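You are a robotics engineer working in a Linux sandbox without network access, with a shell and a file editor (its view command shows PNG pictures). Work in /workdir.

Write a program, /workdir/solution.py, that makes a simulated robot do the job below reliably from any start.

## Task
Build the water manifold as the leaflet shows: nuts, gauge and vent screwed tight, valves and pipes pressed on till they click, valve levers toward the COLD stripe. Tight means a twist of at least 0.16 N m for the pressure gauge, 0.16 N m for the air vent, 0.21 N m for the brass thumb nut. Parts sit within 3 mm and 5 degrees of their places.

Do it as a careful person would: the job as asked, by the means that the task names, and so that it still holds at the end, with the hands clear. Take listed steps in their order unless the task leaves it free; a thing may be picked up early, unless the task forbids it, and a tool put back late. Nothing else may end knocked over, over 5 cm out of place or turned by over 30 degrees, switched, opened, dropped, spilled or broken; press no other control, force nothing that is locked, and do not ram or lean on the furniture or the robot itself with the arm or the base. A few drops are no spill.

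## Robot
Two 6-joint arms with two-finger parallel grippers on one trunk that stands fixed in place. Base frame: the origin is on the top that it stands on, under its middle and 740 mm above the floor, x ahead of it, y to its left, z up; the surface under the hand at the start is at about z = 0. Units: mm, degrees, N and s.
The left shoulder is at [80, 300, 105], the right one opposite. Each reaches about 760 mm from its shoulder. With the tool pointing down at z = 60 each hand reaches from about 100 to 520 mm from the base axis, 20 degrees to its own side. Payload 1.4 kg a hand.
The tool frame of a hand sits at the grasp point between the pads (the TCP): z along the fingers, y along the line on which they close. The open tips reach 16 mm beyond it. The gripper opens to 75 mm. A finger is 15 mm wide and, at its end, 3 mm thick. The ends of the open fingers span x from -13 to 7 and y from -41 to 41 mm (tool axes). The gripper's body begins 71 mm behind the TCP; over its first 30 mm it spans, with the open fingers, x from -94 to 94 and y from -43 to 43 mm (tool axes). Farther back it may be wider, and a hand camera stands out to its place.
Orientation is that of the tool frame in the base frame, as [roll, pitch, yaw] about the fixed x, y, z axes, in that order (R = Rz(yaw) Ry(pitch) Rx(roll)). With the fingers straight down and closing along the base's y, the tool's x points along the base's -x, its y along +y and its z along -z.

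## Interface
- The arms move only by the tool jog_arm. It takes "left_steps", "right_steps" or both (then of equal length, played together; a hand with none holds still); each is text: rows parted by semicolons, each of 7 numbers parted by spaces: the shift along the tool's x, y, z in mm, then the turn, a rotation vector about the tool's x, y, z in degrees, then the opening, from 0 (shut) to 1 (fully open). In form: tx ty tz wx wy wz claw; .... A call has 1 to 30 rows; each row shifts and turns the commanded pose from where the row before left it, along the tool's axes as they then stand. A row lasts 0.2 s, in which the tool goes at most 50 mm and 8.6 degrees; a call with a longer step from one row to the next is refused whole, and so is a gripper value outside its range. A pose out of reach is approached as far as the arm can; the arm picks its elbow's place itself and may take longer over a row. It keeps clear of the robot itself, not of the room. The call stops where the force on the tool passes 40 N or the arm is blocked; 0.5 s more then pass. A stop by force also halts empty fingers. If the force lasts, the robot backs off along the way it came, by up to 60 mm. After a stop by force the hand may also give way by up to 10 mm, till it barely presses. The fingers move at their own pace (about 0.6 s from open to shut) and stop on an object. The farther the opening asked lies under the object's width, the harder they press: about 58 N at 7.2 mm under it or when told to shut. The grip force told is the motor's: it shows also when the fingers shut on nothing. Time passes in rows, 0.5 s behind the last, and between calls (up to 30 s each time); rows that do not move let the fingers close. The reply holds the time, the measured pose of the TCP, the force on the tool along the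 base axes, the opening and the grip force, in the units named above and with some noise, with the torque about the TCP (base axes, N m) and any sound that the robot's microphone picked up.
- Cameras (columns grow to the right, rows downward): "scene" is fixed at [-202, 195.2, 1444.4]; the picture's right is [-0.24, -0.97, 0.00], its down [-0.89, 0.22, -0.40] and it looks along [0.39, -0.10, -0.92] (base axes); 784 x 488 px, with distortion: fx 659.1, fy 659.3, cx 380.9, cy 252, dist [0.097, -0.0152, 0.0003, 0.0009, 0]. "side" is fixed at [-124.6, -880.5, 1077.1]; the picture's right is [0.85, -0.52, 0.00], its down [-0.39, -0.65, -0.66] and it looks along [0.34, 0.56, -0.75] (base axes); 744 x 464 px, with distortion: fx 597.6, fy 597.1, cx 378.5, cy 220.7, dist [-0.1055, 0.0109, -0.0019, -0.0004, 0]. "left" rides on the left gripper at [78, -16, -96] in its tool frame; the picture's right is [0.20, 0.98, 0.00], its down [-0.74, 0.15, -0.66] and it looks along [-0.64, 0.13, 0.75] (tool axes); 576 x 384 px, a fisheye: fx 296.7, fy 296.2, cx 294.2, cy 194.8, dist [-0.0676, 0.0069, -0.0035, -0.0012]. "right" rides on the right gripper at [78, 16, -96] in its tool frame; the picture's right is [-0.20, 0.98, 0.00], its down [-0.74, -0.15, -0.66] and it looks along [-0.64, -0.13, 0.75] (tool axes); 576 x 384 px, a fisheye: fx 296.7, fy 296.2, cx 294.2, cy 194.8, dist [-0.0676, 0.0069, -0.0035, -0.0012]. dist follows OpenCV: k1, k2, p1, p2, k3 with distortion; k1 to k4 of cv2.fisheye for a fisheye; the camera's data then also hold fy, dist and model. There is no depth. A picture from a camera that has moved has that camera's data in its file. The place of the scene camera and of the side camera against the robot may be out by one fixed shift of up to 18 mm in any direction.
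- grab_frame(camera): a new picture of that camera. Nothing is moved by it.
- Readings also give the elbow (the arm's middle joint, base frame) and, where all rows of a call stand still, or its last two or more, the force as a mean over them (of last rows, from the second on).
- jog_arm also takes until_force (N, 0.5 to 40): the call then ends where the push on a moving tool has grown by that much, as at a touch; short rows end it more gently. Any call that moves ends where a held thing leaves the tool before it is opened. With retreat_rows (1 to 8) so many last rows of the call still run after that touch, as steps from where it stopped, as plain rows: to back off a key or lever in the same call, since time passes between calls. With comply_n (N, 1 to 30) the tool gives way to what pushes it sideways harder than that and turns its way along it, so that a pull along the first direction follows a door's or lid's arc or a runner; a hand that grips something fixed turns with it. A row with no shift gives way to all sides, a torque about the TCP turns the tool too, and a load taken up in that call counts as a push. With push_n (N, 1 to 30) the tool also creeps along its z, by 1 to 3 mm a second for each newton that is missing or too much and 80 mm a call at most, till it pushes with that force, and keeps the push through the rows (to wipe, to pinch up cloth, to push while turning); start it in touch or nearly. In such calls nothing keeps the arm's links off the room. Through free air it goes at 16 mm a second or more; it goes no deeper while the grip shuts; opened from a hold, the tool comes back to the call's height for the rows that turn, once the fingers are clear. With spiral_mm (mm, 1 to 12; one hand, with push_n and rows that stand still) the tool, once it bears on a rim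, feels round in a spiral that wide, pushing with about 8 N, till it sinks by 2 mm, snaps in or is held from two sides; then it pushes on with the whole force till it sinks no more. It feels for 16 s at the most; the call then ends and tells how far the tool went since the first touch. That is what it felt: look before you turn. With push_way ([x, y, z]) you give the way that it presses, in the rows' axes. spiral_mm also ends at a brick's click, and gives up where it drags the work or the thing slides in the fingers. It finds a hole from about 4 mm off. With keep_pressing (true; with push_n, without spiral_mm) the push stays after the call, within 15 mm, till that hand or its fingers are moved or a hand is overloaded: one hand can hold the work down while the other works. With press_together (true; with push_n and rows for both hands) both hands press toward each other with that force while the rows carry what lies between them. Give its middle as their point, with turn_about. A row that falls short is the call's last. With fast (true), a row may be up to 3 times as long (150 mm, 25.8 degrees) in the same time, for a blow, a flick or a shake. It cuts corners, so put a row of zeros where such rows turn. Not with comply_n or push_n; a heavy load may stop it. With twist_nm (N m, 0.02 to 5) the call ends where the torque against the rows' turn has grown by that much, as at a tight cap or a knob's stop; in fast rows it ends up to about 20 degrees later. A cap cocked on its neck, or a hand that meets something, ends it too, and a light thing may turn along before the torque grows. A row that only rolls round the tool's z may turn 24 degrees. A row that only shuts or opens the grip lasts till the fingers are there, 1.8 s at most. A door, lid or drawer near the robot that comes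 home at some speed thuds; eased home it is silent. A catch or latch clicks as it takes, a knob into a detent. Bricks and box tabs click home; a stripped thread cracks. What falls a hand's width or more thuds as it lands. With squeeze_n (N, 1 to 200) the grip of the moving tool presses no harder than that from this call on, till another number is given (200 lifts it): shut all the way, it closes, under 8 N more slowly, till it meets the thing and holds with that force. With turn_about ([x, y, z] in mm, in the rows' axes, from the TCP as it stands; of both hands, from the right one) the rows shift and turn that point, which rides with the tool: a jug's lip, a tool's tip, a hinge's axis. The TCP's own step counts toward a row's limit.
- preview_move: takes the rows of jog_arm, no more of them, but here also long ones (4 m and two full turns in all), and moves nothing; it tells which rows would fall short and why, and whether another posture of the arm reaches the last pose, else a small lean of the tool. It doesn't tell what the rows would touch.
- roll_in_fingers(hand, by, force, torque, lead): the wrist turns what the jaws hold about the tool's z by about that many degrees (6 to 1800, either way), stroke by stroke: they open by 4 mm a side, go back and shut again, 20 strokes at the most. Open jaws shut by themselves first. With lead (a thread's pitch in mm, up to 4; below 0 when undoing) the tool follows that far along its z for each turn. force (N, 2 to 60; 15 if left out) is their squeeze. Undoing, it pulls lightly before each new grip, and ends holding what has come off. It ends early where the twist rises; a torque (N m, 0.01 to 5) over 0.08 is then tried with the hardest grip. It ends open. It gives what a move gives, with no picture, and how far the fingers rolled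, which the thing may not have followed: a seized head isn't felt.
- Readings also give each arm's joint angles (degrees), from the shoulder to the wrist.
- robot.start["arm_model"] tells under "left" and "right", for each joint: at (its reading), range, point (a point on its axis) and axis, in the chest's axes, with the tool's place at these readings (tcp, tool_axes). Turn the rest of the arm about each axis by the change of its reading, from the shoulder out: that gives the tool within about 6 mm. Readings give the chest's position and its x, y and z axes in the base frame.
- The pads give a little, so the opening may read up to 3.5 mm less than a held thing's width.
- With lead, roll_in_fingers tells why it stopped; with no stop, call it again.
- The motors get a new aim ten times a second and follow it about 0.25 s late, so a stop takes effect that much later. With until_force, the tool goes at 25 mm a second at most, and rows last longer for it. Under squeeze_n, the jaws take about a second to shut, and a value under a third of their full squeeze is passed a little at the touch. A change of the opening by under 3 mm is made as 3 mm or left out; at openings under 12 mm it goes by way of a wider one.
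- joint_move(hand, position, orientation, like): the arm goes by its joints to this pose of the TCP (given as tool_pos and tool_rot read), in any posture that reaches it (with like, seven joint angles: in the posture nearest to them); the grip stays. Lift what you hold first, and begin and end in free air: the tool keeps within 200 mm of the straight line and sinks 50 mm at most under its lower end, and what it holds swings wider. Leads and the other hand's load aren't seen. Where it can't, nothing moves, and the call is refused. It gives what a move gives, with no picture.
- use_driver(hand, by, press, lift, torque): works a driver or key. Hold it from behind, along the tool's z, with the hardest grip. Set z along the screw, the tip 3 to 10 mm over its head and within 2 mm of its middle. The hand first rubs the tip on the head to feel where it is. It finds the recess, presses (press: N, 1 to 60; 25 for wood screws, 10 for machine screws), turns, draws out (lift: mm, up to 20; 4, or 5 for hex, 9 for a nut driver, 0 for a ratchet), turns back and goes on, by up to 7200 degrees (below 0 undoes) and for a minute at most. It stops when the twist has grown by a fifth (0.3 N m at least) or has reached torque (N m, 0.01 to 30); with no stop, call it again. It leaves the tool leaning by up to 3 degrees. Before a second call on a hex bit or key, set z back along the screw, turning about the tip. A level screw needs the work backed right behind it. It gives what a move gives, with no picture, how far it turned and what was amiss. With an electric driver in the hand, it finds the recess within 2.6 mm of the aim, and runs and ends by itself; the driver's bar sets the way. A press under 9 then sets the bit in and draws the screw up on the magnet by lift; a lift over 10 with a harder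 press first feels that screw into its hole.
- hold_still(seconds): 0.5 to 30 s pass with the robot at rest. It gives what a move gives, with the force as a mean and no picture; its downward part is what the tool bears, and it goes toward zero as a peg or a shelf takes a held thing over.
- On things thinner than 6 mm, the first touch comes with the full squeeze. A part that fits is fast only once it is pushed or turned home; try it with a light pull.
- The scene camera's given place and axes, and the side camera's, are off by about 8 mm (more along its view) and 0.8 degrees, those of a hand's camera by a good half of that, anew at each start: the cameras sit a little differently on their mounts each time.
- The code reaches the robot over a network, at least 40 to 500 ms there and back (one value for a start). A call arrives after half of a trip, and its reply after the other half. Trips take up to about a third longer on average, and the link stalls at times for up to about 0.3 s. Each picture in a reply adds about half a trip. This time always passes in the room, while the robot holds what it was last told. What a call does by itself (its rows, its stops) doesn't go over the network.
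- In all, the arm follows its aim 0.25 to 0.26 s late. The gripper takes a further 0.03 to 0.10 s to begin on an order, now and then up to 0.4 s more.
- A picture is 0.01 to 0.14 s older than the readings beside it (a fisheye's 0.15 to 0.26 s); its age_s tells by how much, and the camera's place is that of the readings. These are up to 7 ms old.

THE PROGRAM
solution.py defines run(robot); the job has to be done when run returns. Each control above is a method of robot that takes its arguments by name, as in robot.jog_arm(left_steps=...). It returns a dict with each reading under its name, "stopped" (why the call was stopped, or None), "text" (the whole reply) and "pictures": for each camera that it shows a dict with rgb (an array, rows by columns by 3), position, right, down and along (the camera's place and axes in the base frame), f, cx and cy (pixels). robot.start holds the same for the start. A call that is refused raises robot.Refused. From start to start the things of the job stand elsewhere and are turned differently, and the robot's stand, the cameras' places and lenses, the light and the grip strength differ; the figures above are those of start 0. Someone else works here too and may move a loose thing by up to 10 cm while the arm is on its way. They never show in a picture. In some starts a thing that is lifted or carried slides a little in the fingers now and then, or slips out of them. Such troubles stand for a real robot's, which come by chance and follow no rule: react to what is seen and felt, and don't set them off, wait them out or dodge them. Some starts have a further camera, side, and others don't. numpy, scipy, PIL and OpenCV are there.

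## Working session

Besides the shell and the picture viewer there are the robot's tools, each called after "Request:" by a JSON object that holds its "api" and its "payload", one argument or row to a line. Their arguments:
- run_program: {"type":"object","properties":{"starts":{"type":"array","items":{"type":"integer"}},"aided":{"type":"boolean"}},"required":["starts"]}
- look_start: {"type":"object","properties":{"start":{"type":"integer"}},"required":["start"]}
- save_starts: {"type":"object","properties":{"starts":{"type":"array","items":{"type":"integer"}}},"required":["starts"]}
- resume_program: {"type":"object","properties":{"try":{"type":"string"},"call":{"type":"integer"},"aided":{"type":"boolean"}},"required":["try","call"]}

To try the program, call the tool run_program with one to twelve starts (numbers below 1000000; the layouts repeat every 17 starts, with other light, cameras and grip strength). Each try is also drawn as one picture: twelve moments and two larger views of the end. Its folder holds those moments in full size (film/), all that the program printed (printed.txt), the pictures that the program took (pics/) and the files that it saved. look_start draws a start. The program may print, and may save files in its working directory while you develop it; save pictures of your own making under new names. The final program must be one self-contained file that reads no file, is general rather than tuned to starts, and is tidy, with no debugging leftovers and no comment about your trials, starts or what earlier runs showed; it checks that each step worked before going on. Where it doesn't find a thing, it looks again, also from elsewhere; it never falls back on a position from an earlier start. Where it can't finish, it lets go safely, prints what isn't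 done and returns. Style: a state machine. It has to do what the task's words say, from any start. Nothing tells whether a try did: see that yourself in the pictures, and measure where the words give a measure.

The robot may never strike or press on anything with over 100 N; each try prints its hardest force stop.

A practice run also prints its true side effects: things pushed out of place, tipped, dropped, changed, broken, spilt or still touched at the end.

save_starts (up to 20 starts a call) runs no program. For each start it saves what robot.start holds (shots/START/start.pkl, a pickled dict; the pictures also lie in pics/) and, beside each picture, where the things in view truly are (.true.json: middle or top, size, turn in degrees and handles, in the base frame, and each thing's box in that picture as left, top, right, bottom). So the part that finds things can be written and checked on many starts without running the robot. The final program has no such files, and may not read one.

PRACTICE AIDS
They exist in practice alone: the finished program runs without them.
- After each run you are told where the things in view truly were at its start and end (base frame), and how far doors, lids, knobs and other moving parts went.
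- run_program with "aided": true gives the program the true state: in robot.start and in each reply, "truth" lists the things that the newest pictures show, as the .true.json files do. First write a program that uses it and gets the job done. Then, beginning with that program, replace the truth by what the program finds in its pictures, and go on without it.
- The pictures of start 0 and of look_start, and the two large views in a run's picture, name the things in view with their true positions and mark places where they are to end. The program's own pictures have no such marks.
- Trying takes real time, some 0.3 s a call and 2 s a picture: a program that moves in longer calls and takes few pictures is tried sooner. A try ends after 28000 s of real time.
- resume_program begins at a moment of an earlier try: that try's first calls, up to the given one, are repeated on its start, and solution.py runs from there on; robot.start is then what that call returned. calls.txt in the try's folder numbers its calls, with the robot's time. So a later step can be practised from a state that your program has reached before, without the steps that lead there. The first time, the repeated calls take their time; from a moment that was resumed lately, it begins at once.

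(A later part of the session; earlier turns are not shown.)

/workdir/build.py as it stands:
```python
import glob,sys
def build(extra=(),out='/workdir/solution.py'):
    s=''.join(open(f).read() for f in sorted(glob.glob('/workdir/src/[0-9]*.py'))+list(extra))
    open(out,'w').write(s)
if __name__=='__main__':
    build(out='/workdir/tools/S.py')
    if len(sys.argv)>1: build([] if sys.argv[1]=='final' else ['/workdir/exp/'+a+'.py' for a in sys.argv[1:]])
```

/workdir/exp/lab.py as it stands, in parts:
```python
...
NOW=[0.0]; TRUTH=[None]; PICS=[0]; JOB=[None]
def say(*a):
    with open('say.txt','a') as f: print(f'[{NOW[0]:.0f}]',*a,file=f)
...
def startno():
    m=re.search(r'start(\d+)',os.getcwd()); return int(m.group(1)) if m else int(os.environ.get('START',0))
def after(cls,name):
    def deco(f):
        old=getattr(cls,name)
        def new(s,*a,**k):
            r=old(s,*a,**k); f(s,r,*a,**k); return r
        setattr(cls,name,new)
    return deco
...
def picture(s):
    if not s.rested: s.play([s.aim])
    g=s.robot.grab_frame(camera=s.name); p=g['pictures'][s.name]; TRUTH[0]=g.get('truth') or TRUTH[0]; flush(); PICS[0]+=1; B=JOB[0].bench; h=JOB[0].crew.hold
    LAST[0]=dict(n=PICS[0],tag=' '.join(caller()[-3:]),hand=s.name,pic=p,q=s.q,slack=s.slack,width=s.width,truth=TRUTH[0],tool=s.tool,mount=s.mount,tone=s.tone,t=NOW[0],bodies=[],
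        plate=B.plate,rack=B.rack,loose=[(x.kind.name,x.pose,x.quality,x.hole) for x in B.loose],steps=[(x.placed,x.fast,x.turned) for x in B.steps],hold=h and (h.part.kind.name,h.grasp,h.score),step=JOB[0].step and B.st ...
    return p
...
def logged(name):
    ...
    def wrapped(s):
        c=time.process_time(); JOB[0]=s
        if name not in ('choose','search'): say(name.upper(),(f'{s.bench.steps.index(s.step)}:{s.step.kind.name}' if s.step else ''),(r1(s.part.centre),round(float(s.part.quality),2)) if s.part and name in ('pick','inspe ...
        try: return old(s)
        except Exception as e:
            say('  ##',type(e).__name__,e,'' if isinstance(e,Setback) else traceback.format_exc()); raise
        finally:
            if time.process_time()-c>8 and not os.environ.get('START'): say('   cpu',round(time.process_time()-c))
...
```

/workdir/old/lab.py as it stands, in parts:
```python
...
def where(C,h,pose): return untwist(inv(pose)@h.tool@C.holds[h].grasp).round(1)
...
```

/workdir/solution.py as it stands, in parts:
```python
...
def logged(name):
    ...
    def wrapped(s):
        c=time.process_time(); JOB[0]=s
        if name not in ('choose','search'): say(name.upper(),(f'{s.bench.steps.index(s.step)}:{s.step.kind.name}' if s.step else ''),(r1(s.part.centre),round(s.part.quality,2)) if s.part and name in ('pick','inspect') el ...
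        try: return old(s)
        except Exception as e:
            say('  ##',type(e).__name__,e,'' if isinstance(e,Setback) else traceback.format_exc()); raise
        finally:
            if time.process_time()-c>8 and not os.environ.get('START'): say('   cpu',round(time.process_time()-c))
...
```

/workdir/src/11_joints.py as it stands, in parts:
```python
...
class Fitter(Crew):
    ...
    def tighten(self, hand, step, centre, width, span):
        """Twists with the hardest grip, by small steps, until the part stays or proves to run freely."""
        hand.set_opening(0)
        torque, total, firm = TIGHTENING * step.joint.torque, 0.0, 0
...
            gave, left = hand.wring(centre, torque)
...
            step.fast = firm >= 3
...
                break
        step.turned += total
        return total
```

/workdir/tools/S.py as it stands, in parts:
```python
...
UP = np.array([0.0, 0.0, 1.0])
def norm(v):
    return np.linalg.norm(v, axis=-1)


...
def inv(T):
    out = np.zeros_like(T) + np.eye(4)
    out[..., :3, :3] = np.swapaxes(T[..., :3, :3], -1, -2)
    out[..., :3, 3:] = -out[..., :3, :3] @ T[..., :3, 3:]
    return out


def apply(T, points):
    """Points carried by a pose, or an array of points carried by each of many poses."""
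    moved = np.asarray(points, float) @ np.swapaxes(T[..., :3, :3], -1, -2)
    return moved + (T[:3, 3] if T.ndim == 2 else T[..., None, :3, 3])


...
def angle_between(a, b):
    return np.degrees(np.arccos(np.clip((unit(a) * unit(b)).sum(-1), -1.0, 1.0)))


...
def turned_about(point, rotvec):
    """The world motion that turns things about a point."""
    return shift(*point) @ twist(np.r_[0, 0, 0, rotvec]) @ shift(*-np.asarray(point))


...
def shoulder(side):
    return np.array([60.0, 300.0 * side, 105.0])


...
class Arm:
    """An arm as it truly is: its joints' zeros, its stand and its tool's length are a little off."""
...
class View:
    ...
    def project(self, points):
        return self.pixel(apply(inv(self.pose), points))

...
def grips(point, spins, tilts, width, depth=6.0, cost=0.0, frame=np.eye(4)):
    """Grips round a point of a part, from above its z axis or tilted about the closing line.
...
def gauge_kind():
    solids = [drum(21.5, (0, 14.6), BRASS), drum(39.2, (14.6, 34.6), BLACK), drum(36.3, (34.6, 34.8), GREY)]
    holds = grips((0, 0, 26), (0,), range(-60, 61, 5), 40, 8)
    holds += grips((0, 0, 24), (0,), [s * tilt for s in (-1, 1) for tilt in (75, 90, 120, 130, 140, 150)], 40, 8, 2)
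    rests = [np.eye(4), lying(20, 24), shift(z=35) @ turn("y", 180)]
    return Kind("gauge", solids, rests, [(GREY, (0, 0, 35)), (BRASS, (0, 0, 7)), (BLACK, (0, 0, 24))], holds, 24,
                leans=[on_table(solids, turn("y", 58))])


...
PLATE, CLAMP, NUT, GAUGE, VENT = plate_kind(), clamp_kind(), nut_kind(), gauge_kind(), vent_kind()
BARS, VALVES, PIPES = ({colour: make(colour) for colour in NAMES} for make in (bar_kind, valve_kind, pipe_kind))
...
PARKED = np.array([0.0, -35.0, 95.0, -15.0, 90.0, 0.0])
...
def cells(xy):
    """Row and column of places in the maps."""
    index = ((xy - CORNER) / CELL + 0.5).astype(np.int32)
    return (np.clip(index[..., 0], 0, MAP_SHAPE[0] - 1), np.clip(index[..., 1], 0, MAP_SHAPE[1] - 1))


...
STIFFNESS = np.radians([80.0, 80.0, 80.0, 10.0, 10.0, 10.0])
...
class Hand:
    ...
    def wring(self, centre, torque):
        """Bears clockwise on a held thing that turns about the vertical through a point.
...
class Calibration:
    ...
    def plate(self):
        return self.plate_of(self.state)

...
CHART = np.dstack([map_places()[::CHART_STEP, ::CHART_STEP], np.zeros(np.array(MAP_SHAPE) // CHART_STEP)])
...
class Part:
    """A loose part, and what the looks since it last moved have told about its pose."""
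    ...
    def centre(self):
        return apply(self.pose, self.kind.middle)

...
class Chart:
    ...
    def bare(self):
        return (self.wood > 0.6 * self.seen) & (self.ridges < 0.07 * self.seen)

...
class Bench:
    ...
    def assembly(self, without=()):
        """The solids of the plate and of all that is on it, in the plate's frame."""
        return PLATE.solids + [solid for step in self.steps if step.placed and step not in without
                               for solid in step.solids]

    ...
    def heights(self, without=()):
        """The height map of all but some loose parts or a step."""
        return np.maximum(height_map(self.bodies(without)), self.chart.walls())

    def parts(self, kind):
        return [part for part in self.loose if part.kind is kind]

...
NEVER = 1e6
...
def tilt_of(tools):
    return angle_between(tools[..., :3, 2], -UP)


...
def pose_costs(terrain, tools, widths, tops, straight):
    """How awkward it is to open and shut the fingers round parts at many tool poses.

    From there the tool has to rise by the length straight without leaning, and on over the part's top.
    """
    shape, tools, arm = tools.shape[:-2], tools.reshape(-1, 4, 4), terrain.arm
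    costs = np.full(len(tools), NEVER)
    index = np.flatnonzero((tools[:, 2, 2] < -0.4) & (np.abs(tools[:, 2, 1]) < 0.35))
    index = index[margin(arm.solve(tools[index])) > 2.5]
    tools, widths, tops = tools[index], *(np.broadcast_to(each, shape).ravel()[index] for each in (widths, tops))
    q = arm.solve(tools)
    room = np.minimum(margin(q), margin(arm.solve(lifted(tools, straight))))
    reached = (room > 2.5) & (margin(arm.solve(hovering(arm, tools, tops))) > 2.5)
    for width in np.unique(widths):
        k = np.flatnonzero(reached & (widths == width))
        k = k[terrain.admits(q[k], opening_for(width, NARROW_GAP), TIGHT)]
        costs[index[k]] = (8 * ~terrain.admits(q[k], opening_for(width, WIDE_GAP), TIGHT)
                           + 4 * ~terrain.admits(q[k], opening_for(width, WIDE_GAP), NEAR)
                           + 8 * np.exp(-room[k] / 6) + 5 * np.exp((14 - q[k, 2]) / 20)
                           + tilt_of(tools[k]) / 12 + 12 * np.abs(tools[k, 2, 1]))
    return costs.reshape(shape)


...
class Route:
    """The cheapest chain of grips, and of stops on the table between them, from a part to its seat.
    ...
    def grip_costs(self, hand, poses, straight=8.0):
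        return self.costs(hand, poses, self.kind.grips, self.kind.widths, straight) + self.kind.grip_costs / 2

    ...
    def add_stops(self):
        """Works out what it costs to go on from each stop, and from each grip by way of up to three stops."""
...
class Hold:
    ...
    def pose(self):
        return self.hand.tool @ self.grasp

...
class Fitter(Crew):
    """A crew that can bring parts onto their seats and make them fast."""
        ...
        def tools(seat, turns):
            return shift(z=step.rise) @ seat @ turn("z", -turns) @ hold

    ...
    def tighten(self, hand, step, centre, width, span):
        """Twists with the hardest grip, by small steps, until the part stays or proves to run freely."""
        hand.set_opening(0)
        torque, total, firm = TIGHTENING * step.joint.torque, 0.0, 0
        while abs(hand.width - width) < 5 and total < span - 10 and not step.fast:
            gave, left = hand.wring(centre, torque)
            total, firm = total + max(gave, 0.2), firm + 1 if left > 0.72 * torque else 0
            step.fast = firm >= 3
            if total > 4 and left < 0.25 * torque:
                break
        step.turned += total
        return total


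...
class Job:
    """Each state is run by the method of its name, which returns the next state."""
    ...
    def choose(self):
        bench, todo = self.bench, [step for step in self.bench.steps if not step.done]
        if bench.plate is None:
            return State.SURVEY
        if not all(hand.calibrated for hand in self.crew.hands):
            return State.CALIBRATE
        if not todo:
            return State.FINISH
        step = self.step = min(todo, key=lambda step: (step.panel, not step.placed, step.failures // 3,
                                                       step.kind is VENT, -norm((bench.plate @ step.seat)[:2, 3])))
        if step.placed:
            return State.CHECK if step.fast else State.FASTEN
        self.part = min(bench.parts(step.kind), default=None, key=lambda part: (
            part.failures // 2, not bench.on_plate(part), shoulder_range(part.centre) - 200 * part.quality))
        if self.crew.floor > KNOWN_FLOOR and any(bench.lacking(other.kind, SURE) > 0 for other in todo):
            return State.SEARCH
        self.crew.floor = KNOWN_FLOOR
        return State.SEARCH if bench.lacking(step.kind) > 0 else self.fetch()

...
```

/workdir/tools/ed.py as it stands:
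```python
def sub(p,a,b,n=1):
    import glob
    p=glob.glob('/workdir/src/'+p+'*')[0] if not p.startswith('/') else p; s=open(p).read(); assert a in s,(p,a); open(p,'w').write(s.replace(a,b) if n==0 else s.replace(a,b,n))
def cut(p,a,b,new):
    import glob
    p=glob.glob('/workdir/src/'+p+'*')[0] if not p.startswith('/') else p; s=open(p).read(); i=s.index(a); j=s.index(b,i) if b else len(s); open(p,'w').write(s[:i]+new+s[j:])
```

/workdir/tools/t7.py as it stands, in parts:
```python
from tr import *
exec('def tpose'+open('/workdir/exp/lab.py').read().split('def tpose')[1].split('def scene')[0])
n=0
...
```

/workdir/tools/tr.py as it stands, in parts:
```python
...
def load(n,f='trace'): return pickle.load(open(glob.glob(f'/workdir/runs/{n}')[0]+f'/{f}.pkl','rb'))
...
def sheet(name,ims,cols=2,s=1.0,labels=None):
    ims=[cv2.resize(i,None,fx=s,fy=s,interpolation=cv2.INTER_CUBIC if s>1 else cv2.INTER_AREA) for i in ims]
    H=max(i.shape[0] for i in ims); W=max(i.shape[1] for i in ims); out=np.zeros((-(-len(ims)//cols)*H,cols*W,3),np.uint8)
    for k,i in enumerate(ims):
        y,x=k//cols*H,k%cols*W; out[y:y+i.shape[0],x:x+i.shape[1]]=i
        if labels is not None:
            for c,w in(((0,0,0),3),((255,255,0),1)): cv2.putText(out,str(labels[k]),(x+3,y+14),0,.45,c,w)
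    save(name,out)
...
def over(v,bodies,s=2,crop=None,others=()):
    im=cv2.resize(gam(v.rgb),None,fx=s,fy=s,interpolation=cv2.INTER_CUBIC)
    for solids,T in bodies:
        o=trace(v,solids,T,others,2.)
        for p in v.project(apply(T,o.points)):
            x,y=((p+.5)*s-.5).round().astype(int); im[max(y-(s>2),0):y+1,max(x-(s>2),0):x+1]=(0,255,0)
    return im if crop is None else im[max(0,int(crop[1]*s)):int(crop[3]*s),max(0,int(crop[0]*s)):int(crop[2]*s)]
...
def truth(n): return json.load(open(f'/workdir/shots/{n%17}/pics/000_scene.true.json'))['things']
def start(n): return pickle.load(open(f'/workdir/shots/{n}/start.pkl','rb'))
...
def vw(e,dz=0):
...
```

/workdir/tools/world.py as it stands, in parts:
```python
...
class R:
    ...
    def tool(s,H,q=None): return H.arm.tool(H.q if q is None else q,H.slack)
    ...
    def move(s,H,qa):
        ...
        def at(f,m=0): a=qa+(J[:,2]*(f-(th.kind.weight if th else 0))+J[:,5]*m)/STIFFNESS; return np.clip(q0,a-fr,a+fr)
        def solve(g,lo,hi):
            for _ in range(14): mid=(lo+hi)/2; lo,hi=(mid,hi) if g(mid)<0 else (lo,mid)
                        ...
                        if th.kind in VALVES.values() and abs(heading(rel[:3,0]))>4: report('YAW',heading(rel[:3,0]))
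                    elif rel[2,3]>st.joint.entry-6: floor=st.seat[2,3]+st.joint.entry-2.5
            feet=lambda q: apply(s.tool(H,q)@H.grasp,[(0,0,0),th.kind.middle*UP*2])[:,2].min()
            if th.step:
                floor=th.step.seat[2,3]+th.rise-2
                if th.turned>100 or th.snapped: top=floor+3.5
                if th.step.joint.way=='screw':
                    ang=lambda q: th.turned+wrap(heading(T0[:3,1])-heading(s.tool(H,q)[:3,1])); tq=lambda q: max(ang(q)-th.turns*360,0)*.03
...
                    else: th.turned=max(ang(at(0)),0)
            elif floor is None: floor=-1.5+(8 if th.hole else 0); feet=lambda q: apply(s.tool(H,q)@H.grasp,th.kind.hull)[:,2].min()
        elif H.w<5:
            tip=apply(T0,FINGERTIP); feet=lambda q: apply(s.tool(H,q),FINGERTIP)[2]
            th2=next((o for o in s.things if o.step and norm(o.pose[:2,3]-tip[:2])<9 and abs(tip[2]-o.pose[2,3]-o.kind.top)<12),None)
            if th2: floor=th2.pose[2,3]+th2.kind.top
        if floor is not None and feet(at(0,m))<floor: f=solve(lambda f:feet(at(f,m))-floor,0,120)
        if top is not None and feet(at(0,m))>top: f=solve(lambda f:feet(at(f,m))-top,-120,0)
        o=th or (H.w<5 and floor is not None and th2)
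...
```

```bash
cd /workdir && python - <<'E'
import sys; sys.path.insert(0,'tools')
from ed import *
sub('/workdir/tools/world.py','''                    if tq(at(0))>0:
                        m=min(solve(lambda m:m-tq(at(0,m)),0,3),H.squeeze*H.w*.5e-3); th.torque=max(th.torque,m); th.turned=th.turns*360+th.torque/.03
''','''                    if tq(at(0))>0 and ang(at(0))>th.turned-.01:
                        c=(s.plate@th.step.seat)[:3,3]; ah=np.subtract(*H.arm.solve(np.array([turned_about(c,-UP)@T0,T0]))); drive=lambda d: STIFFNESS*ah@(qa-q0-ah*d-np.sign(ah)*fr); cap=H.squeeze*H.w*.5e-3
                        res=lambda d: min(max(th.turned+d-th.turns*360,0)*.03,cap); d=solve(lambda d:res(d)-drive(d),0,30) if drive(0)>res(0) else 0
                        th.torque=max(th.torque,res(d)); th.turned=min(th.turned+d,th.turns*360+th.torque/.03); H.q=q0+ah*d; H.f=0; th.pose=s.tool(H)@H.grasp; return heard
''')
cut('11','''        while abs(hand.width - width) < 5 and total''','''        step.turned += total''','''        for _ in range(14 * (abs(hand.width - width) < 5)):
            gave, left = hand.wring(centre, torque)
            total, firm = total + max(gave, 0.0), firm + 1 if left > 0.72 * torque else 0
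            step.fast = firm >= 3
            if step.fast or total > span - 10 or total > 4 and left < 0.25 * torque:
                break
''')
sub('/workdir/exp/lab.py',"round(s.part.quality,2))","round(float(s.part.quality),2))")
E
grep -v -e wring -e 'stroke lag' -e ' seat \[' -e feel -e '^\[[0-9]*\] CARRY' -e '^\[[0-9]*\] CHECK' -e 'WORLD in' -e exert off/0/say.txt | sed -n '62,400p' | cut -c1-130 | grep -e PICK -e route -e stop -e HIT -e INSP -e END -e '##' -e FASTEN | cut -c1-100 | head -120
```

```text
[572] FASTEN 5:nut 
[797] PICK 7:gauge ([319.0, -233.8, 17.5], np.float64(0.77))
[797]    route right grip 12 tilt 0 finish 0 onward 0
[829] FASTEN 7:gauge 
[1083] PICK 6:vent ([337.3, -368.9, 15.5], np.float64(0.67))
[1083]    route right grip 25 tilt 15 finish 999 onward 42
[1098]    stop at [65.8, -574.0, 15.0]
[1116] PICK 6:vent ([89.2, -560.3, 15.0], 0.45)
[1116]    route right grip 3 tilt 45 finish 34 onward 21
[1127]    stop at [90.0, -560.0, 0.0]
[1146] PICK 6:vent ([90.2, -560.2, 27.2], 0.45)
[1146]    route right grip 12 tilt 0 finish 1 onward 1
[1192] FASTEN 6:vent 
[1731] FASTEN 6:vent 
[2523] FASTEN 6:vent 
[3324] FASTEN 6:vent 
[3324] PICK 8:red valve ([484.8, 0.2, 11.1], np.float64(0.91))
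[3324]    route right grip 122 tilt 0 finish 999 onward 46
[3344]    stop at [62.0, -120.0, 12.5]
[3362] PICK 8:red valve ([90.0, -125.7, 11.0], 0.45)
[3362]    route right grip 117 tilt 35 finish 999 onward 24
[3377]    stop at [170.0, 160.0, 0.0]
[3395] PICK 8:red valve ([164.3, 160.1, 28.0], 0.45)
[3395]    route left grip 4 tilt 10 finish 1 onward 1
[3429] PICK 9:red valve ([498.7, -79.0, 11.7], np.float64(0.92))
[3429]    route right grip 52 tilt 0 finish 999 onward 45
[3447]    stop at [62.0, -120.0, 12.5]
[3462] PICK 9:red valve ([90.0, -125.4, 11.0], 0.45)
[3462]    route right grip 117 tilt 35 finish 999 onward 24
[3479]    stop at [170.0, 140.0, 0.0]
[3495] PICK 9:red valve ([164.9, 142.8, 28.0], 0.45)
[3495]    route left grip 4 tilt 10 finish 1 onward 1
[3529] PICK 10:red valve ([542.7, -433.1, 11.5], np.float64(0.64))
[3529]    route right grip 52 tilt 0 finish 999 onward 45
[3545]    stop at [102.0, -510.0, 12.5]
[3559] PICK 10:red valve ([130.1, -515.6, 11.0], 0.45)
[3559]    route right grip 117 tilt 35 finish 86 onward 24
[3576]    stop at [160.0, -570.0, 0.0]
[3594] PICK 10:red valve ([162.9, -565.2, 28.0], 0.45)
[3594]    route right grip 4 tilt 10 finish 2 onward 2
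[3629] PICK 11:blue valve ([246.4, -236.0, 11.4], np.float64(0.95))
[3629]    route right grip 49 tilt 35 finish 999 onward 23
[3643]    stop at [170.0, 140.0, 0.0]
[3661] PICK 11:blue valve ([174.8, 143.1, 28.0], 0.45)
[3661]    route left grip 3 tilt 0 finish 1 onward 1
[3698] PICK 12:blue valve ([138.6, -49.7, 10.2], np.float64(0.87))
[3698]    route left grip 52 tilt 0 finish 999 onward 44
[3711]    stop at [224.0, 435.8, 12.5]
[3726] PICK 12:blue valve ([215.0, 463.0, 11.0], 0.45)
[3726]    route left grip 117 tilt 35 finish 999 onward 23
[3744]    stop at [290.0, 370.0, 0.0]
[3761] PICK 12:blue valve ([285.0, 372.9, 28.0], 0.45)
[3761]    route left grip 3 tilt 0 finish 1 onward 1
[3793] PICK 13:blue valve ([254.2, -475.5, 11.5], np.float64(0.82))
[3793]    route right grip 117 tilt 35 finish 86 onward 23
[3811]    stop at [160.0, -570.0, 0.0]
[3826] PICK 13:blue valve ([162.9, -565.1, 28.0], 0.45)
[3826]    route right grip 3 tilt 0 finish 1 onward 1
[3860] PICK 14:red pipe ([438.0, -305.8, 49.3], np.float64(0.97))
[3860]    route right grip 9 tilt 30 finish 7 onward 7
[3893] PICK 15:red pipe ([438.6, -249.4, 49.3], np.float64(0.93))
[3893]    route right grip 8 tilt 20 finish 4 onward 4
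[3923] PICK 16:red pipe ([438.7, -194.5, 49.2], np.float64(0.97))
[3923]    route right grip 5 tilt 10 finish 3 onward 3
[3964] PICK 17:blue pipe ([390.7, -304.5, 49.5], np.float64(0.93))
[3964]    route right grip 8 tilt 20 finish 4 onward 4
[3999] PICK 18:blue pipe ([390.5, -249.4, 49.1], np.float64(0.97))
[3999]    route right grip 5 tilt 10 finish 3 onward 3
[4038] PICK 19:blue pipe ([391.3, -194.9, 49.3], np.float64(0.98))
[4038]    route right grip 7 tilt 10 finish 2 onward 2
[4079] END cpu 239 MB 227 pics 149
```

```bash
cd /workdir && cat > exp/b1.py <<'E'

print=say
MOST_ROBOT_SECONDS=800.0
def run(robot):
    n=startno()%17; job=Job(robot); S_=job.bench.steps
    skip={'A':[],'B':[2,4],'C':[2,3,4,5,6,7,10,13,16,19]}['A' if n in (5,8,9,14) else 'B' if n in (3,10,1,15) else 'C']
    for k in skip: S_[k].done=True
    strip={5:[4],8:[5],9:[5],14:[4],3:[7],10:[7],1:[6],15:[6]}.get(n,[])
    @after(Fitter,'tighten')
    def _(s,r,hand,step,centre,width,span):
        if step.fast and S_.index(step) in strip:
            say('   STRIP TEST')
            for torque in (.5,.65,.8,1.0,1.2,1.45):
                for _ in range(3):
                    gave,left=hand.wring(centre,torque)
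                    if 'heard' in hand.reply['text'] or hand.reply['stopped']: return
                if left<.4*torque: return
    job.run()
E
python build.py lab b1; cd tools; (timeout 500 python world.py 10 > ../off/10.out 2>&1 &) ; timeout 500 python world.py 5; sleep 20; cat ../off/10.out; for n in 5 10; do grep -e wring -e '##' -e HIT -e strokes -e route -e STRIP ../off/$n/say.txt | cut -c1-150| awk '/wring/{c++; if(c>14) next} {print}' | head -50; done
```

```text
Traceback (most recent call last):
  File "/workdir/tools/world.py", line 191, in <module>
    else: S.run(r)
          ~~~~~^^^
  File "/workdir/off/10/solution.py", line 2834, in run
    job.run()
    ~~~~~~~^^
  File "/workdir/off/10/solution.py", line 2421, in run
    state = getattr(self, state.name.lower())()
  File "/workdir/off/10/solution.py", line 2751, in wrapped
    if name not in ('choose','search'): say(name.upper(),(f'{s.bench.steps.index(s.step)}:{s.step.kind.name}' if s.step else ''),(r1(s.part.centre),round(float(s.part.quality),2)) if s.part and name in ('pick','inspect') else '')
                                        ~~~^^^^^^^^^^^^^^^^^^^^^^^^^^^^^^^^^^^^^^^^^^^^^^^^^^^^^^^^^^^^^^^^^^^^^^^^^^^^^^^^^^^^^^^^^^^^^^^^^^^^^^^^^^^^^^^^^^^^^^^^^^^^^^^^^^^^^^^^^^^^^^^^^^^^^^^^^^^^^^^^^^^^^^^^^^^^^^^^^^^^^^^^^^
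  File "/workdir/off/10/solution.py", line 2710, in say
    with open('say.txt','a') as f: print(f'[{NOW[0]:.0f}]',*a,file=f)
                                   ~~~~~^^^^^^^^^^^^^^^^^^^^^^^^^^^^^
TypeError: say() got an unexpected keyword argument 'file'Traceback (most recent call last):
  File "/workdir/tools/world.py", line 191, in <module>
    else: S.run(r)
          ~~~~~^^^
  File "/workdir/off/5/solution.py", line 2834, in run
    job.run()
    ~~~~~~~^^
  File "/workdir/off/5/solution.py", line 2421, in run
    state = getattr(self, state.name.lower())()
  File "/workdir/off/5/solution.py", line 2751, in wrapped
    if name not in ('choose','search'): say(name.upper(),(f'{s.bench.steps.index(s.step)}:{s.step.kind.name}' if s.step else ''),(r1(s.part.centre),round(float(s.part.quality),2)) if s.part and name in ('pick','inspect') else '')
                                        ~~~^^^^^^^^^^^^^^^^^^^^^^^^^^^^^^^^^^^^^^^^^^^^^^^^^^^^^^^^^^^^^^^^^^^^^^^^^^^^^^^^^^^^^^^^^^^^^^^^^^^^^^^^^^^^^^^^^^^^^^^^^^^^^^^^^^^^^^^^^^^^^^^^^^^^^^^^^^^^^^^^^^^^^^^^^^^^^^^^^^^^^^^^^^
  File "/workdir/off/5/solution.py", line 2710, in say
    with open('say.txt','a') as f: print(f'[{NOW[0]:.0f}]',*a,file=f)
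                                   ~~~~~^^^^^^^^^^^^^^^^^^^^^^^^^^^^^
TypeError: say() got an unexpected keyword argument 'file'
```

```bash
cd /workdir && python - <<'E'
import sys; sys.path.insert(0,'tools')
from ed import *
sub('/workdir/exp/lab.py',"print(f'[{NOW[0]:.0f}]',*a,file=f)","f.write(f'[{NOW[0]:.0f}] '+' '.join(map(str,a))+'\\n')")
E
python build.py lab b1; cd tools; (timeout 500 python world.py 10 > ../off/10.out 2>&1 &) ; timeout 500 python world.py 5 | cut -c1-100; sleep 10; cut -c1-100 ../off/10.out; for n in 5 10; do grep -e wring -e '##' -e HIT -e strokes -e route -e STRIP ../off/$n/say.txt | cut -c1-150| awk '/wring/{c++; if(c>14) next} {print}' | head -40; done
```

```text
[147]    route left grip 3 tilt 0 finish 1 onward 1
[178]    route left grip 3 tilt 0 finish 1 onward 1
[205]    route left grip 3 tilt 10 finish 4 onward 4
[242]    route left grip 6 tilt 20 finish 2 onward 2
[273]    route left grip 8 tilt 20 finish 14 onward 14
[304]    strokes right tilt 20 span 160.0
[433]    wring 0.46 gave 0.5 left 0.13 M 0.03
[434]    wring 0.46 gave 0.5 left 0.06 M 0.03
[435]    wring 0.46 gave 0.5 left 0.09 M 0.03
[436]    wring 0.46 gave 0.5 left 0.17 M 0.03
[437]    wring 0.46 gave 0.5 left -0.11 M 0.03
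[438]    wring 0.46 gave 0.6 left 0.00 M 0.03
[439]    wring 0.46 gave 0.6 left 0.05 M 0.03
[440]    wring 0.46 gave 0.6 left 0.07 M 0.03
[452]    wring 0.46 gave 0.5 left 0.04 M 0.03
[453]    wring 0.46 gave 0.4 left 0.10 M 0.03
[454]    wring 0.46 gave 0.5 left 0.01 M 0.03
[455]    wring 0.46 gave 0.4 left 0.14 M 0.03
[456]    wring 0.46 gave 0.4 left 0.14 M 0.03
[456]    wring 0.46 gave 0.3 left 0.16 M 0.03
[486]    route left grip 5 tilt 0 finish 0 onward 0
[523]    strokes left tilt 0 span 205.0
[663]    STRIP TEST
[684]    route right grip 15 tilt 15 finish 11 onward 11
[722]    strokes left tilt 5 span 205.0
[104]    route left grip 59 tilt 0 finish 9 onward 9
[137]    route left grip 3 tilt 0 finish 999 onward 16
[168]    route left grip 10 tilt 0 finish 0 onward 0
[209]   ## Setback there is no way to grip the clamp 
[221]   ## Setback there is no way to grip the clamp 
[221]    route left grip 7 tilt 30 finish 999 onward 19
[251]    route left grip 4 tilt 0 finish 0 onward 0
[275]    route left grip 5 tilt 0 finish 0 onward 0
[311]    strokes left tilt 0 span 205.0
[422]    wring 0.46 gave 1.5 left -0.03 M 0.0
[423]    wring 0.46 gave 1.7 left -0.00 M 0.0
[424]    wring 0.46 gave 1.6 left 0.02 M 0.0
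[438]    wring 0.46 gave 0.7 left 0.25 M 0.0
[439]    wring 0.46 gave 0.7 left 0.25 M 0.0
[440]    wring 0.46 gave 0.7 left 0.26 M 0.0
[441]    wring 0.46 gave 0.6 left 0.28 M 0.0
[442]    wring 0.46 gave 0.6 left 0.29 M 0.0
[443]    wring 0.46 gave 0.5 left 0.32 M 0.0
[444]    wring 0.46 gave 0.5 left 0.32 M 0.0
[444]    wring 0.46 gave 0.4 left 0.35 M 0.0
[445]    wring 0.46 gave 0.4 left 0.35 M 0.0
[446]    wring 0.46 gave 0.4 left 0.35 M 0.0
[460]   ## Setback there is no way to grip the gauge 
[472]   ## Setback there is no way to grip the gauge 
[493]   ## Setback there is no way to grip the gauge 
[493]    route left grip 32 tilt 15 finish 999 onward 42
[524]    route right grip 3 tilt 45 finish 999 onward 21
[558]   ## Setback the vent gets no nearer to its seat 
[567]    route left grip 12 tilt 0 finish 1 onward 1
[595]    strokes left tilt 5 span 205.0
[684]    wring 0.35 gave 0.4 left 0.18 M 0.0
[703]   ## Setback there is no way to grip the gauge 
[707]   ## Setback there is no way to grip the gauge 
[711]   ## Setback there is no way to grip the gauge 
[715]   ## Setback there is no way to grip the gauge 
[726]   ## Setback there is no way to grip the gauge 
[739]   ## Setback there is no way to grip the gauge 
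[743]   ## Setback the gauge gets no nearer to its seat 
[747]   ## Setback there is no way to grip the gauge 
[758]   ## Setback there is no way to grip the gauge 
```

```bash
cd /workdir/tools && cat > lg.py <<'E'
from tr import *
import os
KINDS={k.name:k for k in [PLATE,CLAMP,NUT,GAUGE,VENT,*BARS.values(),*VALVES.values(),*PIPES.values()]}
def folder(n): return f'/workdir/off/{n}' if isinstance(n,int) else glob.glob(f'/workdir/runs/{n}')[0]
def each(n,f='log'):
    with open(folder(n)+f'/{f}.pkl','rb') as fh:
        while True:
            try: yield pickle.load(fh)
            except EOFError: return
def entry(n,k): return next(e for e in each(n) if e['n']==k)
def at(n,t): return [e for e in each(n) if e['t']<=t+.5][-1]
class Rb: pass
def crew_of(e,layout=0,walls=None):
    r=Rb(); r.start=start(layout%17); C=Fitter(r); B=C.bench; B.plate,B.rack=e['plate'],e['rack']; C.floor=48.
    B.loose=[Part(KINDS[k],T,q,h) for k,T,q,h in e['loose']]
    for s,x in zip(B.steps,e['steps']): s.placed,s.fast,s.turned=x
    if e.get('chart') is not None: B.chart.seen,B.chart.wood,B.chart.ridges,B.chart.stood_on=[np.asarray(x,float) for x in e['chart'][:3]]+[e['chart'][3]>0]
    for h in C.hands:
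        h.q=PARKED
        if e.get('errors') is not None: h.arm=Arm(h.side,e['errors'][12*(h.side<0):][:12])
        if h.name==e['hand']: h.q,h.slack,h.mount,h.tone,C.busy=e['q'],e['slack'],e['mount'],e['tone'],h; h.reply=dict(h.reply); h.reply[h.name+'_grip_width']=e['width']
    return C
def shown(e,s=1.5,crop=None,extra=(),only=None):
    v=vw(e); C=crew_of(e); last={}
    for name,T,sc,cnt in e['bodies']:
        if sc>.3 and (only is None or name in only): last[name,tuple((T[:2,3]/25).round())]=(KINDS[name].solids if name in KINDS else C.bench.assembly(),T)
    return over(v,list(last.values())+list(extra),s,crop)
def topmap(C,marks=()):
    H=C.bench.heights(); im=cv2.applyColorMap(np.clip(H*2.5,0,255).astype(np.uint8),cv2.COLORMAP_TURBO)[...,::-1].copy(); im[H<1]=np.where(np.kron(C.bench.chart.bare(),np.ones((4,4)))[H<1,None],200,120)
    for p in [shoulder(1),shoulder(-1),*marks]: r,c=cells(np.asarray(p)[:2]); cv2.circle(im,(int(c),int(r)),4,(255,0,255),2)
    return im[::-1,::-1]
E
cd ..; python - <<'E'
import sys; sys.path.insert(0,'tools')
from ed import *
sub('/workdir/exp/lab.py',"        plate=B.plate,","        chart=np.array([B.chart.seen,B.chart.wood,B.chart.ridges,B.chart.stood_on],np.float16),errors=JOB[0].calibration and JOB[0].calibration.state,plate=B.plate,")
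sub('12',"""        step = self.step = min(todo, key=lambda step: (step.panel, not step.placed, step.failures // 3,
                                                       step.kind is VENT, -norm((bench.plate @ step.seat)[:2, 3])))
""","""        step = min(todo, key=lambda step: (step.panel, not step.placed, step.failures // 3,
                                           step.kind is VENT, -norm((bench.plate @ step.seat)[:2, 3])))
        self.step, self.picks = step, self.picks * (step is self.step)
""")
E
python build.py lab b1; cd tools; cat > t19.py <<'E'
from lg import *
e=at(10,470); C=crew_of(e,10); B=C.bench; B.chart.seen+=1; B.chart.wood+=1; B.chart.wood[(CHART[...,0]>560)&(np.abs(CHART[...,1])<250)]=0
p=B.parts(GAUGE)[0]; print(p.pose); R=Route(B,C.hands,p,B.steps[7])
for h in C.hands: print(h.name,R.grip_costs(h,p.pose[None])[0].min(0).clip(0,999).round())
R.add_stops()
for h in C.hands: print(h.name,R.onward[h].clip(0,999).round())
print(tilt_of(GAUGE.grips).round())
E
python t19.py; grep -B8 -A3 'no way to grip the clamp' ../off/10/say.txt | cut -c1-200 | head -30
```

```text
[[ -0.38   0.69  -0.62 567.56]
 [ -0.36  -0.73  -0.59 338.72]
 [ -0.85  -0.     0.52   8.95]
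 [  0.     0.     0.     1.  ]]
left [  5.   4.   4.   4.   5.   2.   3.   3.   3. 999. 999. 999. 999. 999. 999. 999. 999. 999. 999. 999. 999. 999. 999. 999. 999. 999. 999. 999. 999. 999. 999. 999. 999. 999. 999. 999. 999.]
right [999. 999. 999. 999. 999. 999. 999. 999. 999. 999. 999. 999. 999. 999. 999. 999. 999. 999. 999. 999. 999. 999. 999. 999. 999. 999. 999. 999. 999. 999. 999. 999. 999. 999. 999. 999. 999.]
left [ 42.  43.  43.  44.  20.  19.  19.  18.  14.  11.   7.   4.   0.   4.   7.  10.  14.  17.  19.  19.  20.  20.  21.  21.  42.  42.  41.  44.  44. 999. 999.  42.  41.  44.  44.  45. 999.]
right [ 42.  43.  43.  44.  20.  19.  19.  19.  18.  18.  17.  17.  17.  17.  17.  18.  18.  19.  19.  19.  20.  20.  21.  21.  42.  42.  41.  44.  44. 999. 999.  42.  41.  43.  44.  45. 999.]
[ 60.  55.  50.  45.  40.  35.  30.  25.  20.  15.  10.   5.   0.   5.  10.  15.  20.  25.  30.  35.  40.  45.  50.  55.  60.  75.  90. 120. 130. 140. 150.  75.  90. 120. 130. 140. 150.]
[197]    peck [0.1, 0.2, 11.1] tilt 0 F [0.0, 0.0, 0.0]
[198]    laid True [0.0, 0.3, -1.9]
[203] CHECK 0:red bar 
[203]    #29 seat [('assembly', 0.91, 648)] [0.3, 0.6, -0.6, 0.1, 0.1, -0.0]
[203]    placed? fit 0.96 n349 share 0.49 vis 0.59 [-0.1, 0.0, -0.0, -0.0, 0.0, -0.0] turned 0 fast True
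[203] PICK 3:clamp ([210.7, 704.9, 12.8], 0.88)
[203] INSPECT 3:clamp ([210.7, 704.9, 12.8], 0.88)
[209] PICK 3:clamp ([210.9, 704.8, 12.3], 0.99)
[209]   ## Setback there is no way to grip the clamp 
[209] Setback in state PICK: there is no way to grip the clamp
[209] RECOVER 3:clamp 
[209] INSPECT 3:clamp ([210.9, 704.8, 12.3], 0.99)
[221] PICK 3:clamp ([211.1, 705.5, 11.9], 0.99)
[221]   ## Setback there is no way to grip the clamp 
[221] Setback in state PICK: there is no way to grip the clamp
[221] RECOVER 3:clamp 
[221] PICK 3:clamp ([501.2, 623.3, 4.9], 0.87)
[221]    route left grip 7 tilt 30 finish 999 onward 19
```

```bash
cd /workdir/tools && python - <<'E'
from lg import *
ims=[]
t=[t for t in truth(10) if 'gauge' in t['name'] or 'clamp' in t['name']]; print(t)
for tt in (209,460,472,493):
    e=at(10,tt); v=vw(e); c=v.project(np.array(t[2]['centre'] if tt>300 else [211,705,12.])); ims.append(shown(e,2.5,(c[0]-70,c[1]-70,c[0]+70,c[1]+70))); print([(b[0],round(b[2],2),round(angle_between(b[1][:3,2],UP))) for b in e['bodies']])
sheet('a',ims,4)
E
```

```text
[{'name': 'clamp bar', 'centre': [500.0, 625.0, 6.0], 'size': [22.0, 122.0, 12.0], 'yaw': 91.0, 'tilt': 0, 'foot_top_z': [0.0, 12.0], 'box': [452, 392, 475, 444]}, {'name': 'clamp bar', 'centre': [208.0, 704.0, 15.0], 'size': [22.0, 122.0, 12.0], 'yaw': -103.0, 'tilt': 88, 'foot_top_z': [0.0, 31.0], 'box': [500, 314, 549, 329]}, {'name': 'pressure gauge', 'centre': [561.0, -106.0, 18.0], 'size': [40.0, 40.0, 35.0], 'yaw': 44.0, 'tilt': 180, 'foot_top_z': [0.0, 35.0], 'box': [189, 332, 207, 347]}]
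[('clamp', 0.99, 91), ('nut', 0.95, 1), ('gauge', 0.0, 58), ('gauge', 0.0, 90), ('gauge', 0.02, 0)]
[('assembly', 0.95, 0), ('red valve', 0.79, 91), ('red valve', 0.9, 90), ('gauge', 0.99, 180), ('gauge', 0.0, 58), ('gauge', 0.0, 0), ('gauge', 0.0, 90), ('gauge', 0.0, 58), ('gauge', 0.0, 0), ('gauge', 0.0, 90), ('gauge', 0.0, 58), ('gauge', 0.0, 0), ('gauge', 0.0, 90), ('gauge', 0.0, 58), ('gauge', 0.07, 1), ('gauge', 0.0, 90), ('gauge', 0.0, 58), ('gauge', 0.0, 90), ('gauge', 0.06, 2), ('gauge', 0.0, 58), ('gauge', 0.08, 1), ('gauge', 0.0, 90), ('gauge', 0.1, 0), ('gauge', 0.0, 58), ('gauge', 0.0, 58), ('gauge', 0.06, 1), ('gauge', 0.0, 90)]
[('red valve', 0.93, 90), ('vent', 0.95, 92), ('gauge', 0.93, 180), ('gauge', 0.0, 58), ('gauge', 0.0, 90)]
[('assembly', 0.96, 0), ('red valve', 0.95, 90), ('red valve', 0.91, 90), ('blue valve', 0.96, 90), ('gauge', 0.98, 179), ('gauge', 0.0, 0), ('gauge', 0.0, 58), ('gauge', 0.0, 0), ('gauge', 0.0, 58), ('gauge', 0.02, 0), ('gauge', 0.0, 58), ('gauge', 0.0, 90), ('gauge', 0.06, 0), ('gauge', 0.13, 58), ('gauge', 0.0, 0), ('gauge', 0.15, 57), ('gauge', 0.0, 0), ('gauge', 0.0, 90), ('gauge', 0.09, 0), ('gauge', 0.0, 58), ('gauge', 0.05, 1), ('gauge', 0.0, 58)]
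```

```bash
cd /workdir/tools && (timeout 500 python world.py 10 > ../off/10.out 2>&1 &) ; timeout 500 python world.py 3 | cut -c1-100; sleep 5; cat > t19.py <<'E'
from lg import *
n,t,name=int(sys.argv[1]) if sys.argv[1].isdigit() else sys.argv[1],float(sys.argv[2]),sys.argv[3]; near=np.array(eval(sys.argv[4]),float)
e=at(n,t); C=crew_of(e,0); B=C.bench; K=KINDS[name]
p=min(B.parts(K),key=lambda p:norm(p.centre[:2]-near)); print(p.pose); R=Route(B,C.hands,p,B.steps[e['step']])
for h in C.hands: c=R.grip_costs(h,p.pose[None])[0].min(0); print(h.name,'here',{int(k):round(c[k]) for k in np.flatnonzero(c<NEVER)})
R.add_stops()
for h in C.hands: print(h.name,'onward',R.onward[h].clip(0,999).round().astype(int))
print(tilt_of(K.grips).round().astype(int)); sheet('a',[topmap(C,[p.centre])],1,1)
E
grep '##' ../off/10/say.txt | head -5; python t19.py 10 209 clamp 210,705;  python t19.py 10 472 gauge 561,-106
```

```text
[210]   ## Setback there is no way to grip the clamp 
[221]   ## Setback there is no way to grip the clamp 
[460]   ## Setback there is no way to grip the gauge 
[472]   ## Setback there is no way to grip the gauge 
[493]   ## Setback there is no way to grip the gauge 
[[  0.    -0.98   0.22 209.39]
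 [ -0.     0.22   0.98 699.15]
 [ -1.    -0.    -0.    12.82]
 [  0.     0.     0.     1.  ]]
left here {45: 3, 46: 6, 47: 5, 48: 6, 49: 7, 50: 3, 51: 6, 52: 5, 53: 6, 54: 7, 55: 7, 56: 4, 57: 3, 58: 4, 59: 5, 60: 5, 61: 4, 62: 2, 63: 4, 64: 6, 65: 5, 66: 4, 67: 2, 68: 4, 69: 6, 70: 7, 71: 4, 72: 3, 73: 4, 74: 5, 75: 12, 76: 10, 77: 9, 78: 10, 79: 11, 80: 11, 81: 10, 82: 8, 83: 10, 84: 12, 85: 11, 86: 10, 87: 8, 88: 10, 89: 12, 90: 12, 91: 10, 92: 9, 93: 10, 94: 11}
right here {}
left onward [999  39  39  38  37  38  39  39  40 999  41  40  40  39  40  41  41  42 999  41  41  40  39  40  40  41  42 999  47  47  46  45  46  47  15  11  15  15  14  13  13  46  46  47  48 999 999
 999 999 999 999 999 999 999 999 999 999 999 999 999 999 999 999 999 999 999 999 999 999 999 999 999 999 999 999 999 999 999 999 999 999 999 999 999 999 999 999 999 999 999 999 999 999 999
 999]
right onward [999  39  39  38  37  38  39  39  40 999  41  41  40  39  40  41  41  42 999  42  41  40  39  40  41  41  42 999  47  47  46  45  46  47  15  12 999  48  47  46  45  46  47  47  48 999 999
 999 999 999 999 999 999 999 999 999 999 999 999 999 999 999 999 999 999 999 999 999 999 999 999 999 999 999 999 999 999 999 999 999 999 999 999 999 999 999 999 999 999 999 999 999 999 999
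 999]
[40 30 20 10  0 10 20 30 40 40 30 20 10  0 10 20 30 40 40 30 20 10  0 10 20 30 40 40 30 20 10  0 10 20 30 40 40 30 20 10  0 10 20 30 40 90 90 90 90 90 90 90 90 90 90 90 90 90 90 90 90 90 90
 90 90 90 90 90 90 90 90 90 90 90 90 90 90 90 90 90 90 90 90 90 90 90 90 90 90 90 90 90 90 90 90]
[[  -0.99   -0.14   -0.    560.85]
 [  -0.14    0.99    0.   -104.86]
 [   0.      0.     -1.     35.02]
 [   0.      0.      0.      1.  ]]
left here {}
right here {}
left onward [ 42  43  43  44  20  19  19  18  14  11   7   4   0   4   7  10  14  17  19  19  20  20  21  21  42  42  41  44  45 999 999  42  41  44  44  45 999]
right onward [ 42  43  43  44  20  19  19  19  18  18  17  17  17  17  17  18  18  19  19  19  20  20  21  21  42  42  41  43  44 999 999  42  41  43  44  45 999]
[ 60  55  50  45  40  35  30  25  20  15  10   5   0   5  10  15  20  25  30  35  40  45  50  55  60  75  90 120 130 140 150  75  90 120 130 140 150]
```

```bash
cd /workdir && python - <<'E'
import sys; sys.path.insert(0,'tools')
from ed import *
sub('09',"(np.abs(tools[:, 2, 1]) < 0.35))","(np.abs(tools[:, 2, 1]) < 0.86))")
sub('09',"+ tilt_of(tools[k]) / 12 + 12 * np.abs(tools[k, 2, 1]))","+ tilt_of(tools[k]) / 12 + np.interp(np.abs(tools[k, 2, 1]), (0, 0.3, 0.4), (0, 3.6, 40)))")
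sub('04',"""    holds += grips((0, 0, 24), (0,), [s * tilt for s in (-1, 1) for tilt in (75, 90, 120, 130, 140, 150)], 40, 8, 2)
""","""    holds += grips((0, 0, 24), (0,), (-90, -75, 75, 90), 40, 8, 2)
    holds += grips((0, 0, 21), (0,), [s * tilt for s in (-1, 1) for tilt in (120, 130, 140, 150)], 40, 9, 2)
""")
E
python build.py lab b1; cd tools; time python t19.py 10 209 clamp 210,705 | head -9;  python t19.py 10 472 gauge 561,-106;  grep -e '##' -e HIT ../off/3/say.txt | head
```

```text
[[  0.    -0.98   0.22 209.39]
 [ -0.     0.22   0.98 699.15]
 [ -1.    -0.    -0.    12.82]
 [  0.     0.     0.     1.  ]]
left here {45: 3, 46: 6, 47: 5, 48: 6, 49: 7, 50: 3, 51: 6, 52: 5, 53: 6, 54: 7, 55: 7, 56: 4, 57: 3, 58: 4, 59: 5, 60: 5, 61: 4, 62: 2, 63: 4, 64: 6, 65: 5, 66: 4, 67: 2, 68: 4, 69: 6, 70: 7, 71: 4, 72: 3, 73: 4, 74: 5, 75: 12, 76: 10, 77: 9, 78: 10, 79: 11, 80: 11, 81: 10, 82: 8, 83: 10, 84: 12, 85: 11, 86: 10, 87: 8, 88: 10, 89: 12, 90: 12, 91: 10, 92: 9, 93: 10, 94: 11}
right here {}
left onward [999  39  39  38  37  38  39  39  40 999  41  40  40  39  40  41  41  42 999  41  41  40  39  40  40  41  42 999  47  47  46  45  46  47  15  11  15  15  14  13  13  46  46  47  48 999 103
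 102 103 999 999 103 102 103 999 999 105 104 105 999 999 105 104 105 999 999 105 104 105 999 999 105 104 105 999 999 111 110 111 999 999 111 110 111 999 999 111 110 111 999 999 111 110 111
 999]
[[  -0.99   -0.14   -0.    560.85]
 [  -0.14    0.99    0.   -104.86]
 [   0.      0.     -1.     35.02]
 [   0.      0.      0.      1.  ]]
left here {}
right here {30: 6, 31: 5}
left onward [ 42  43  43  44  20  19  19  18  14  11   7   4   0   4   7  10  14  17  19  19  20  20  21  21  42  41  42  42  41  44  45 999 999  44  44  45 999]
right onward [ 42  43  43  44  20  19  19  19  18  18  17  17  17  17  17  18  18  19  19  19  20  20  21  21  42  41  42  42  41  44  44 999 999  43  44  45 999]
[ 60  55  50  45  40  35  30  25  20  15  10   5   0   5  10  15  20  25  30  35  40  45  50  55  60  90  75  75  90 120 130 140 150 120 130 140 150]
[265]    WORLD HIT load nut 5.6 ['take', 'set_opening', 'jog_arm']
[293]   ## Setback there is no way to grip the clamp 
real	0m1.560s
user	0m1.699s
sys	0m0.067s
```

```bash
cd /workdir/tools && python - <<'E'
from lg import *
for t in (209,221,251):
    e=at(10,t); print(t,e['n'],e['step'],[(k,apply(inv(e['plate']),T[:3,3]).round().tolist(),round(q,2)) for k,T,q,h in e['loose'] if norm(T[:3,3]-e['plate'][:3,3])<260])
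e=at(10,209); sheet('a',[topmap(crew_of(e))],1,1)
E
sed -n '/PICK 3:clamp/,$p' ../off/3/say.txt | grep -v -e seat -e feel| head -30 | cut -c1-150
```

```text
209 29 0 [('vent', [-195.0, -105.0, 15.0], np.float64(0.75)), ('red valve', [-98.0, -179.0, 13.0], np.float64(0.64)), ('red valve', [-235.0, 83.0, 16.0], np.float64(0.74))]
221 31 3 [('vent', [-195.0, -105.0, 15.0], np.float64(0.75)), ('red valve', [-98.0, -179.0, 13.0], np.float64(0.64)), ('red valve', [-235.0, 83.0, 16.0], np.float64(0.74))]
251 34 3 [('vent', [-195.0, -105.0, 15.0], np.float64(0.75)), ('red valve', [-98.0, -179.0, 13.0], np.float64(0.64)), ('red valve', [-235.0, 83.0, 16.0], np.float64(0.74))]
[251] PICK 3:clamp ([403.3, 207.9, 12.1], 0.63)
[251]    route left grip 4 tilt 3 finish 999 onward 17
[265]    WORLD HIT load nut 5.6 ['take', 'set_opening', 'jog_arm']
[269]    #41 took q0.98 [400.5, 208.3, 13.0] width 21.0 F [0.0, 0.0, 0.0]
[269] CARRY 3:clamp 
[269]    stop at [140.0, 40.0, 0.0]
[283] PICK 3:clamp ([140.1, 39.8, 5.8], 0.45)
[283]    route right grip 4 tilt 0 finish 1 onward 1
[293] PICK 3:clamp ([138.3, 41.1, 3.4], 0.98)
[293]   ## Setback there is no way to grip the clamp 
[293] Setback in state PICK: there is no way to grip the clamp
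[293] RECOVER 3:clamp 
[293] INSPECT 3:clamp ([138.3, 41.1, 3.4], 0.98)
[302] PICK 3:clamp ([139.2, 41.1, 5.1], 0.98)
[302]    route right grip 6 tilt 20 finish 3 onward 3
[318]    #46 took q0.98 [138.1, 40.7, 4.0] width 20.9 F [0.0, 0.0, 0.0]
[318] CARRY 3:clamp 
[318] ENTER 3:clamp 
[328]    WORLD in clamp 0.2
[330]    peck [0.1, 0.2, 10.8] tilt 20 F [0.0, 0.0, 0.0]
[331]    laid True [0.1, 0.0, -2.0]
[335] CHECK 3:clamp 
[335]    placed? fit 0.97 n74 share 0.76 vis 1.00 [0.0, -0.0, -0.1, 0.0, 0.0, -0.0] turned 0 fast True
[335] PICK 5:nut ([214.8, 89.0, 5.6], 0.98)
[335]    route right grip 5 tilt 0 finish 1 onward 1
[353]    #50 took q0.98 [215.7, 89.6, 5.1] width 26.3 F [0.0, 0.0, 0.0]
[353] CARRY 5:nut 
[353] ENTER 5:nut 
[360]    WORLD in nut 0.1
[362]    peck [1.3, -0.5, 4.9] tilt 0 F [0.0, 0.0, 1.2]
```

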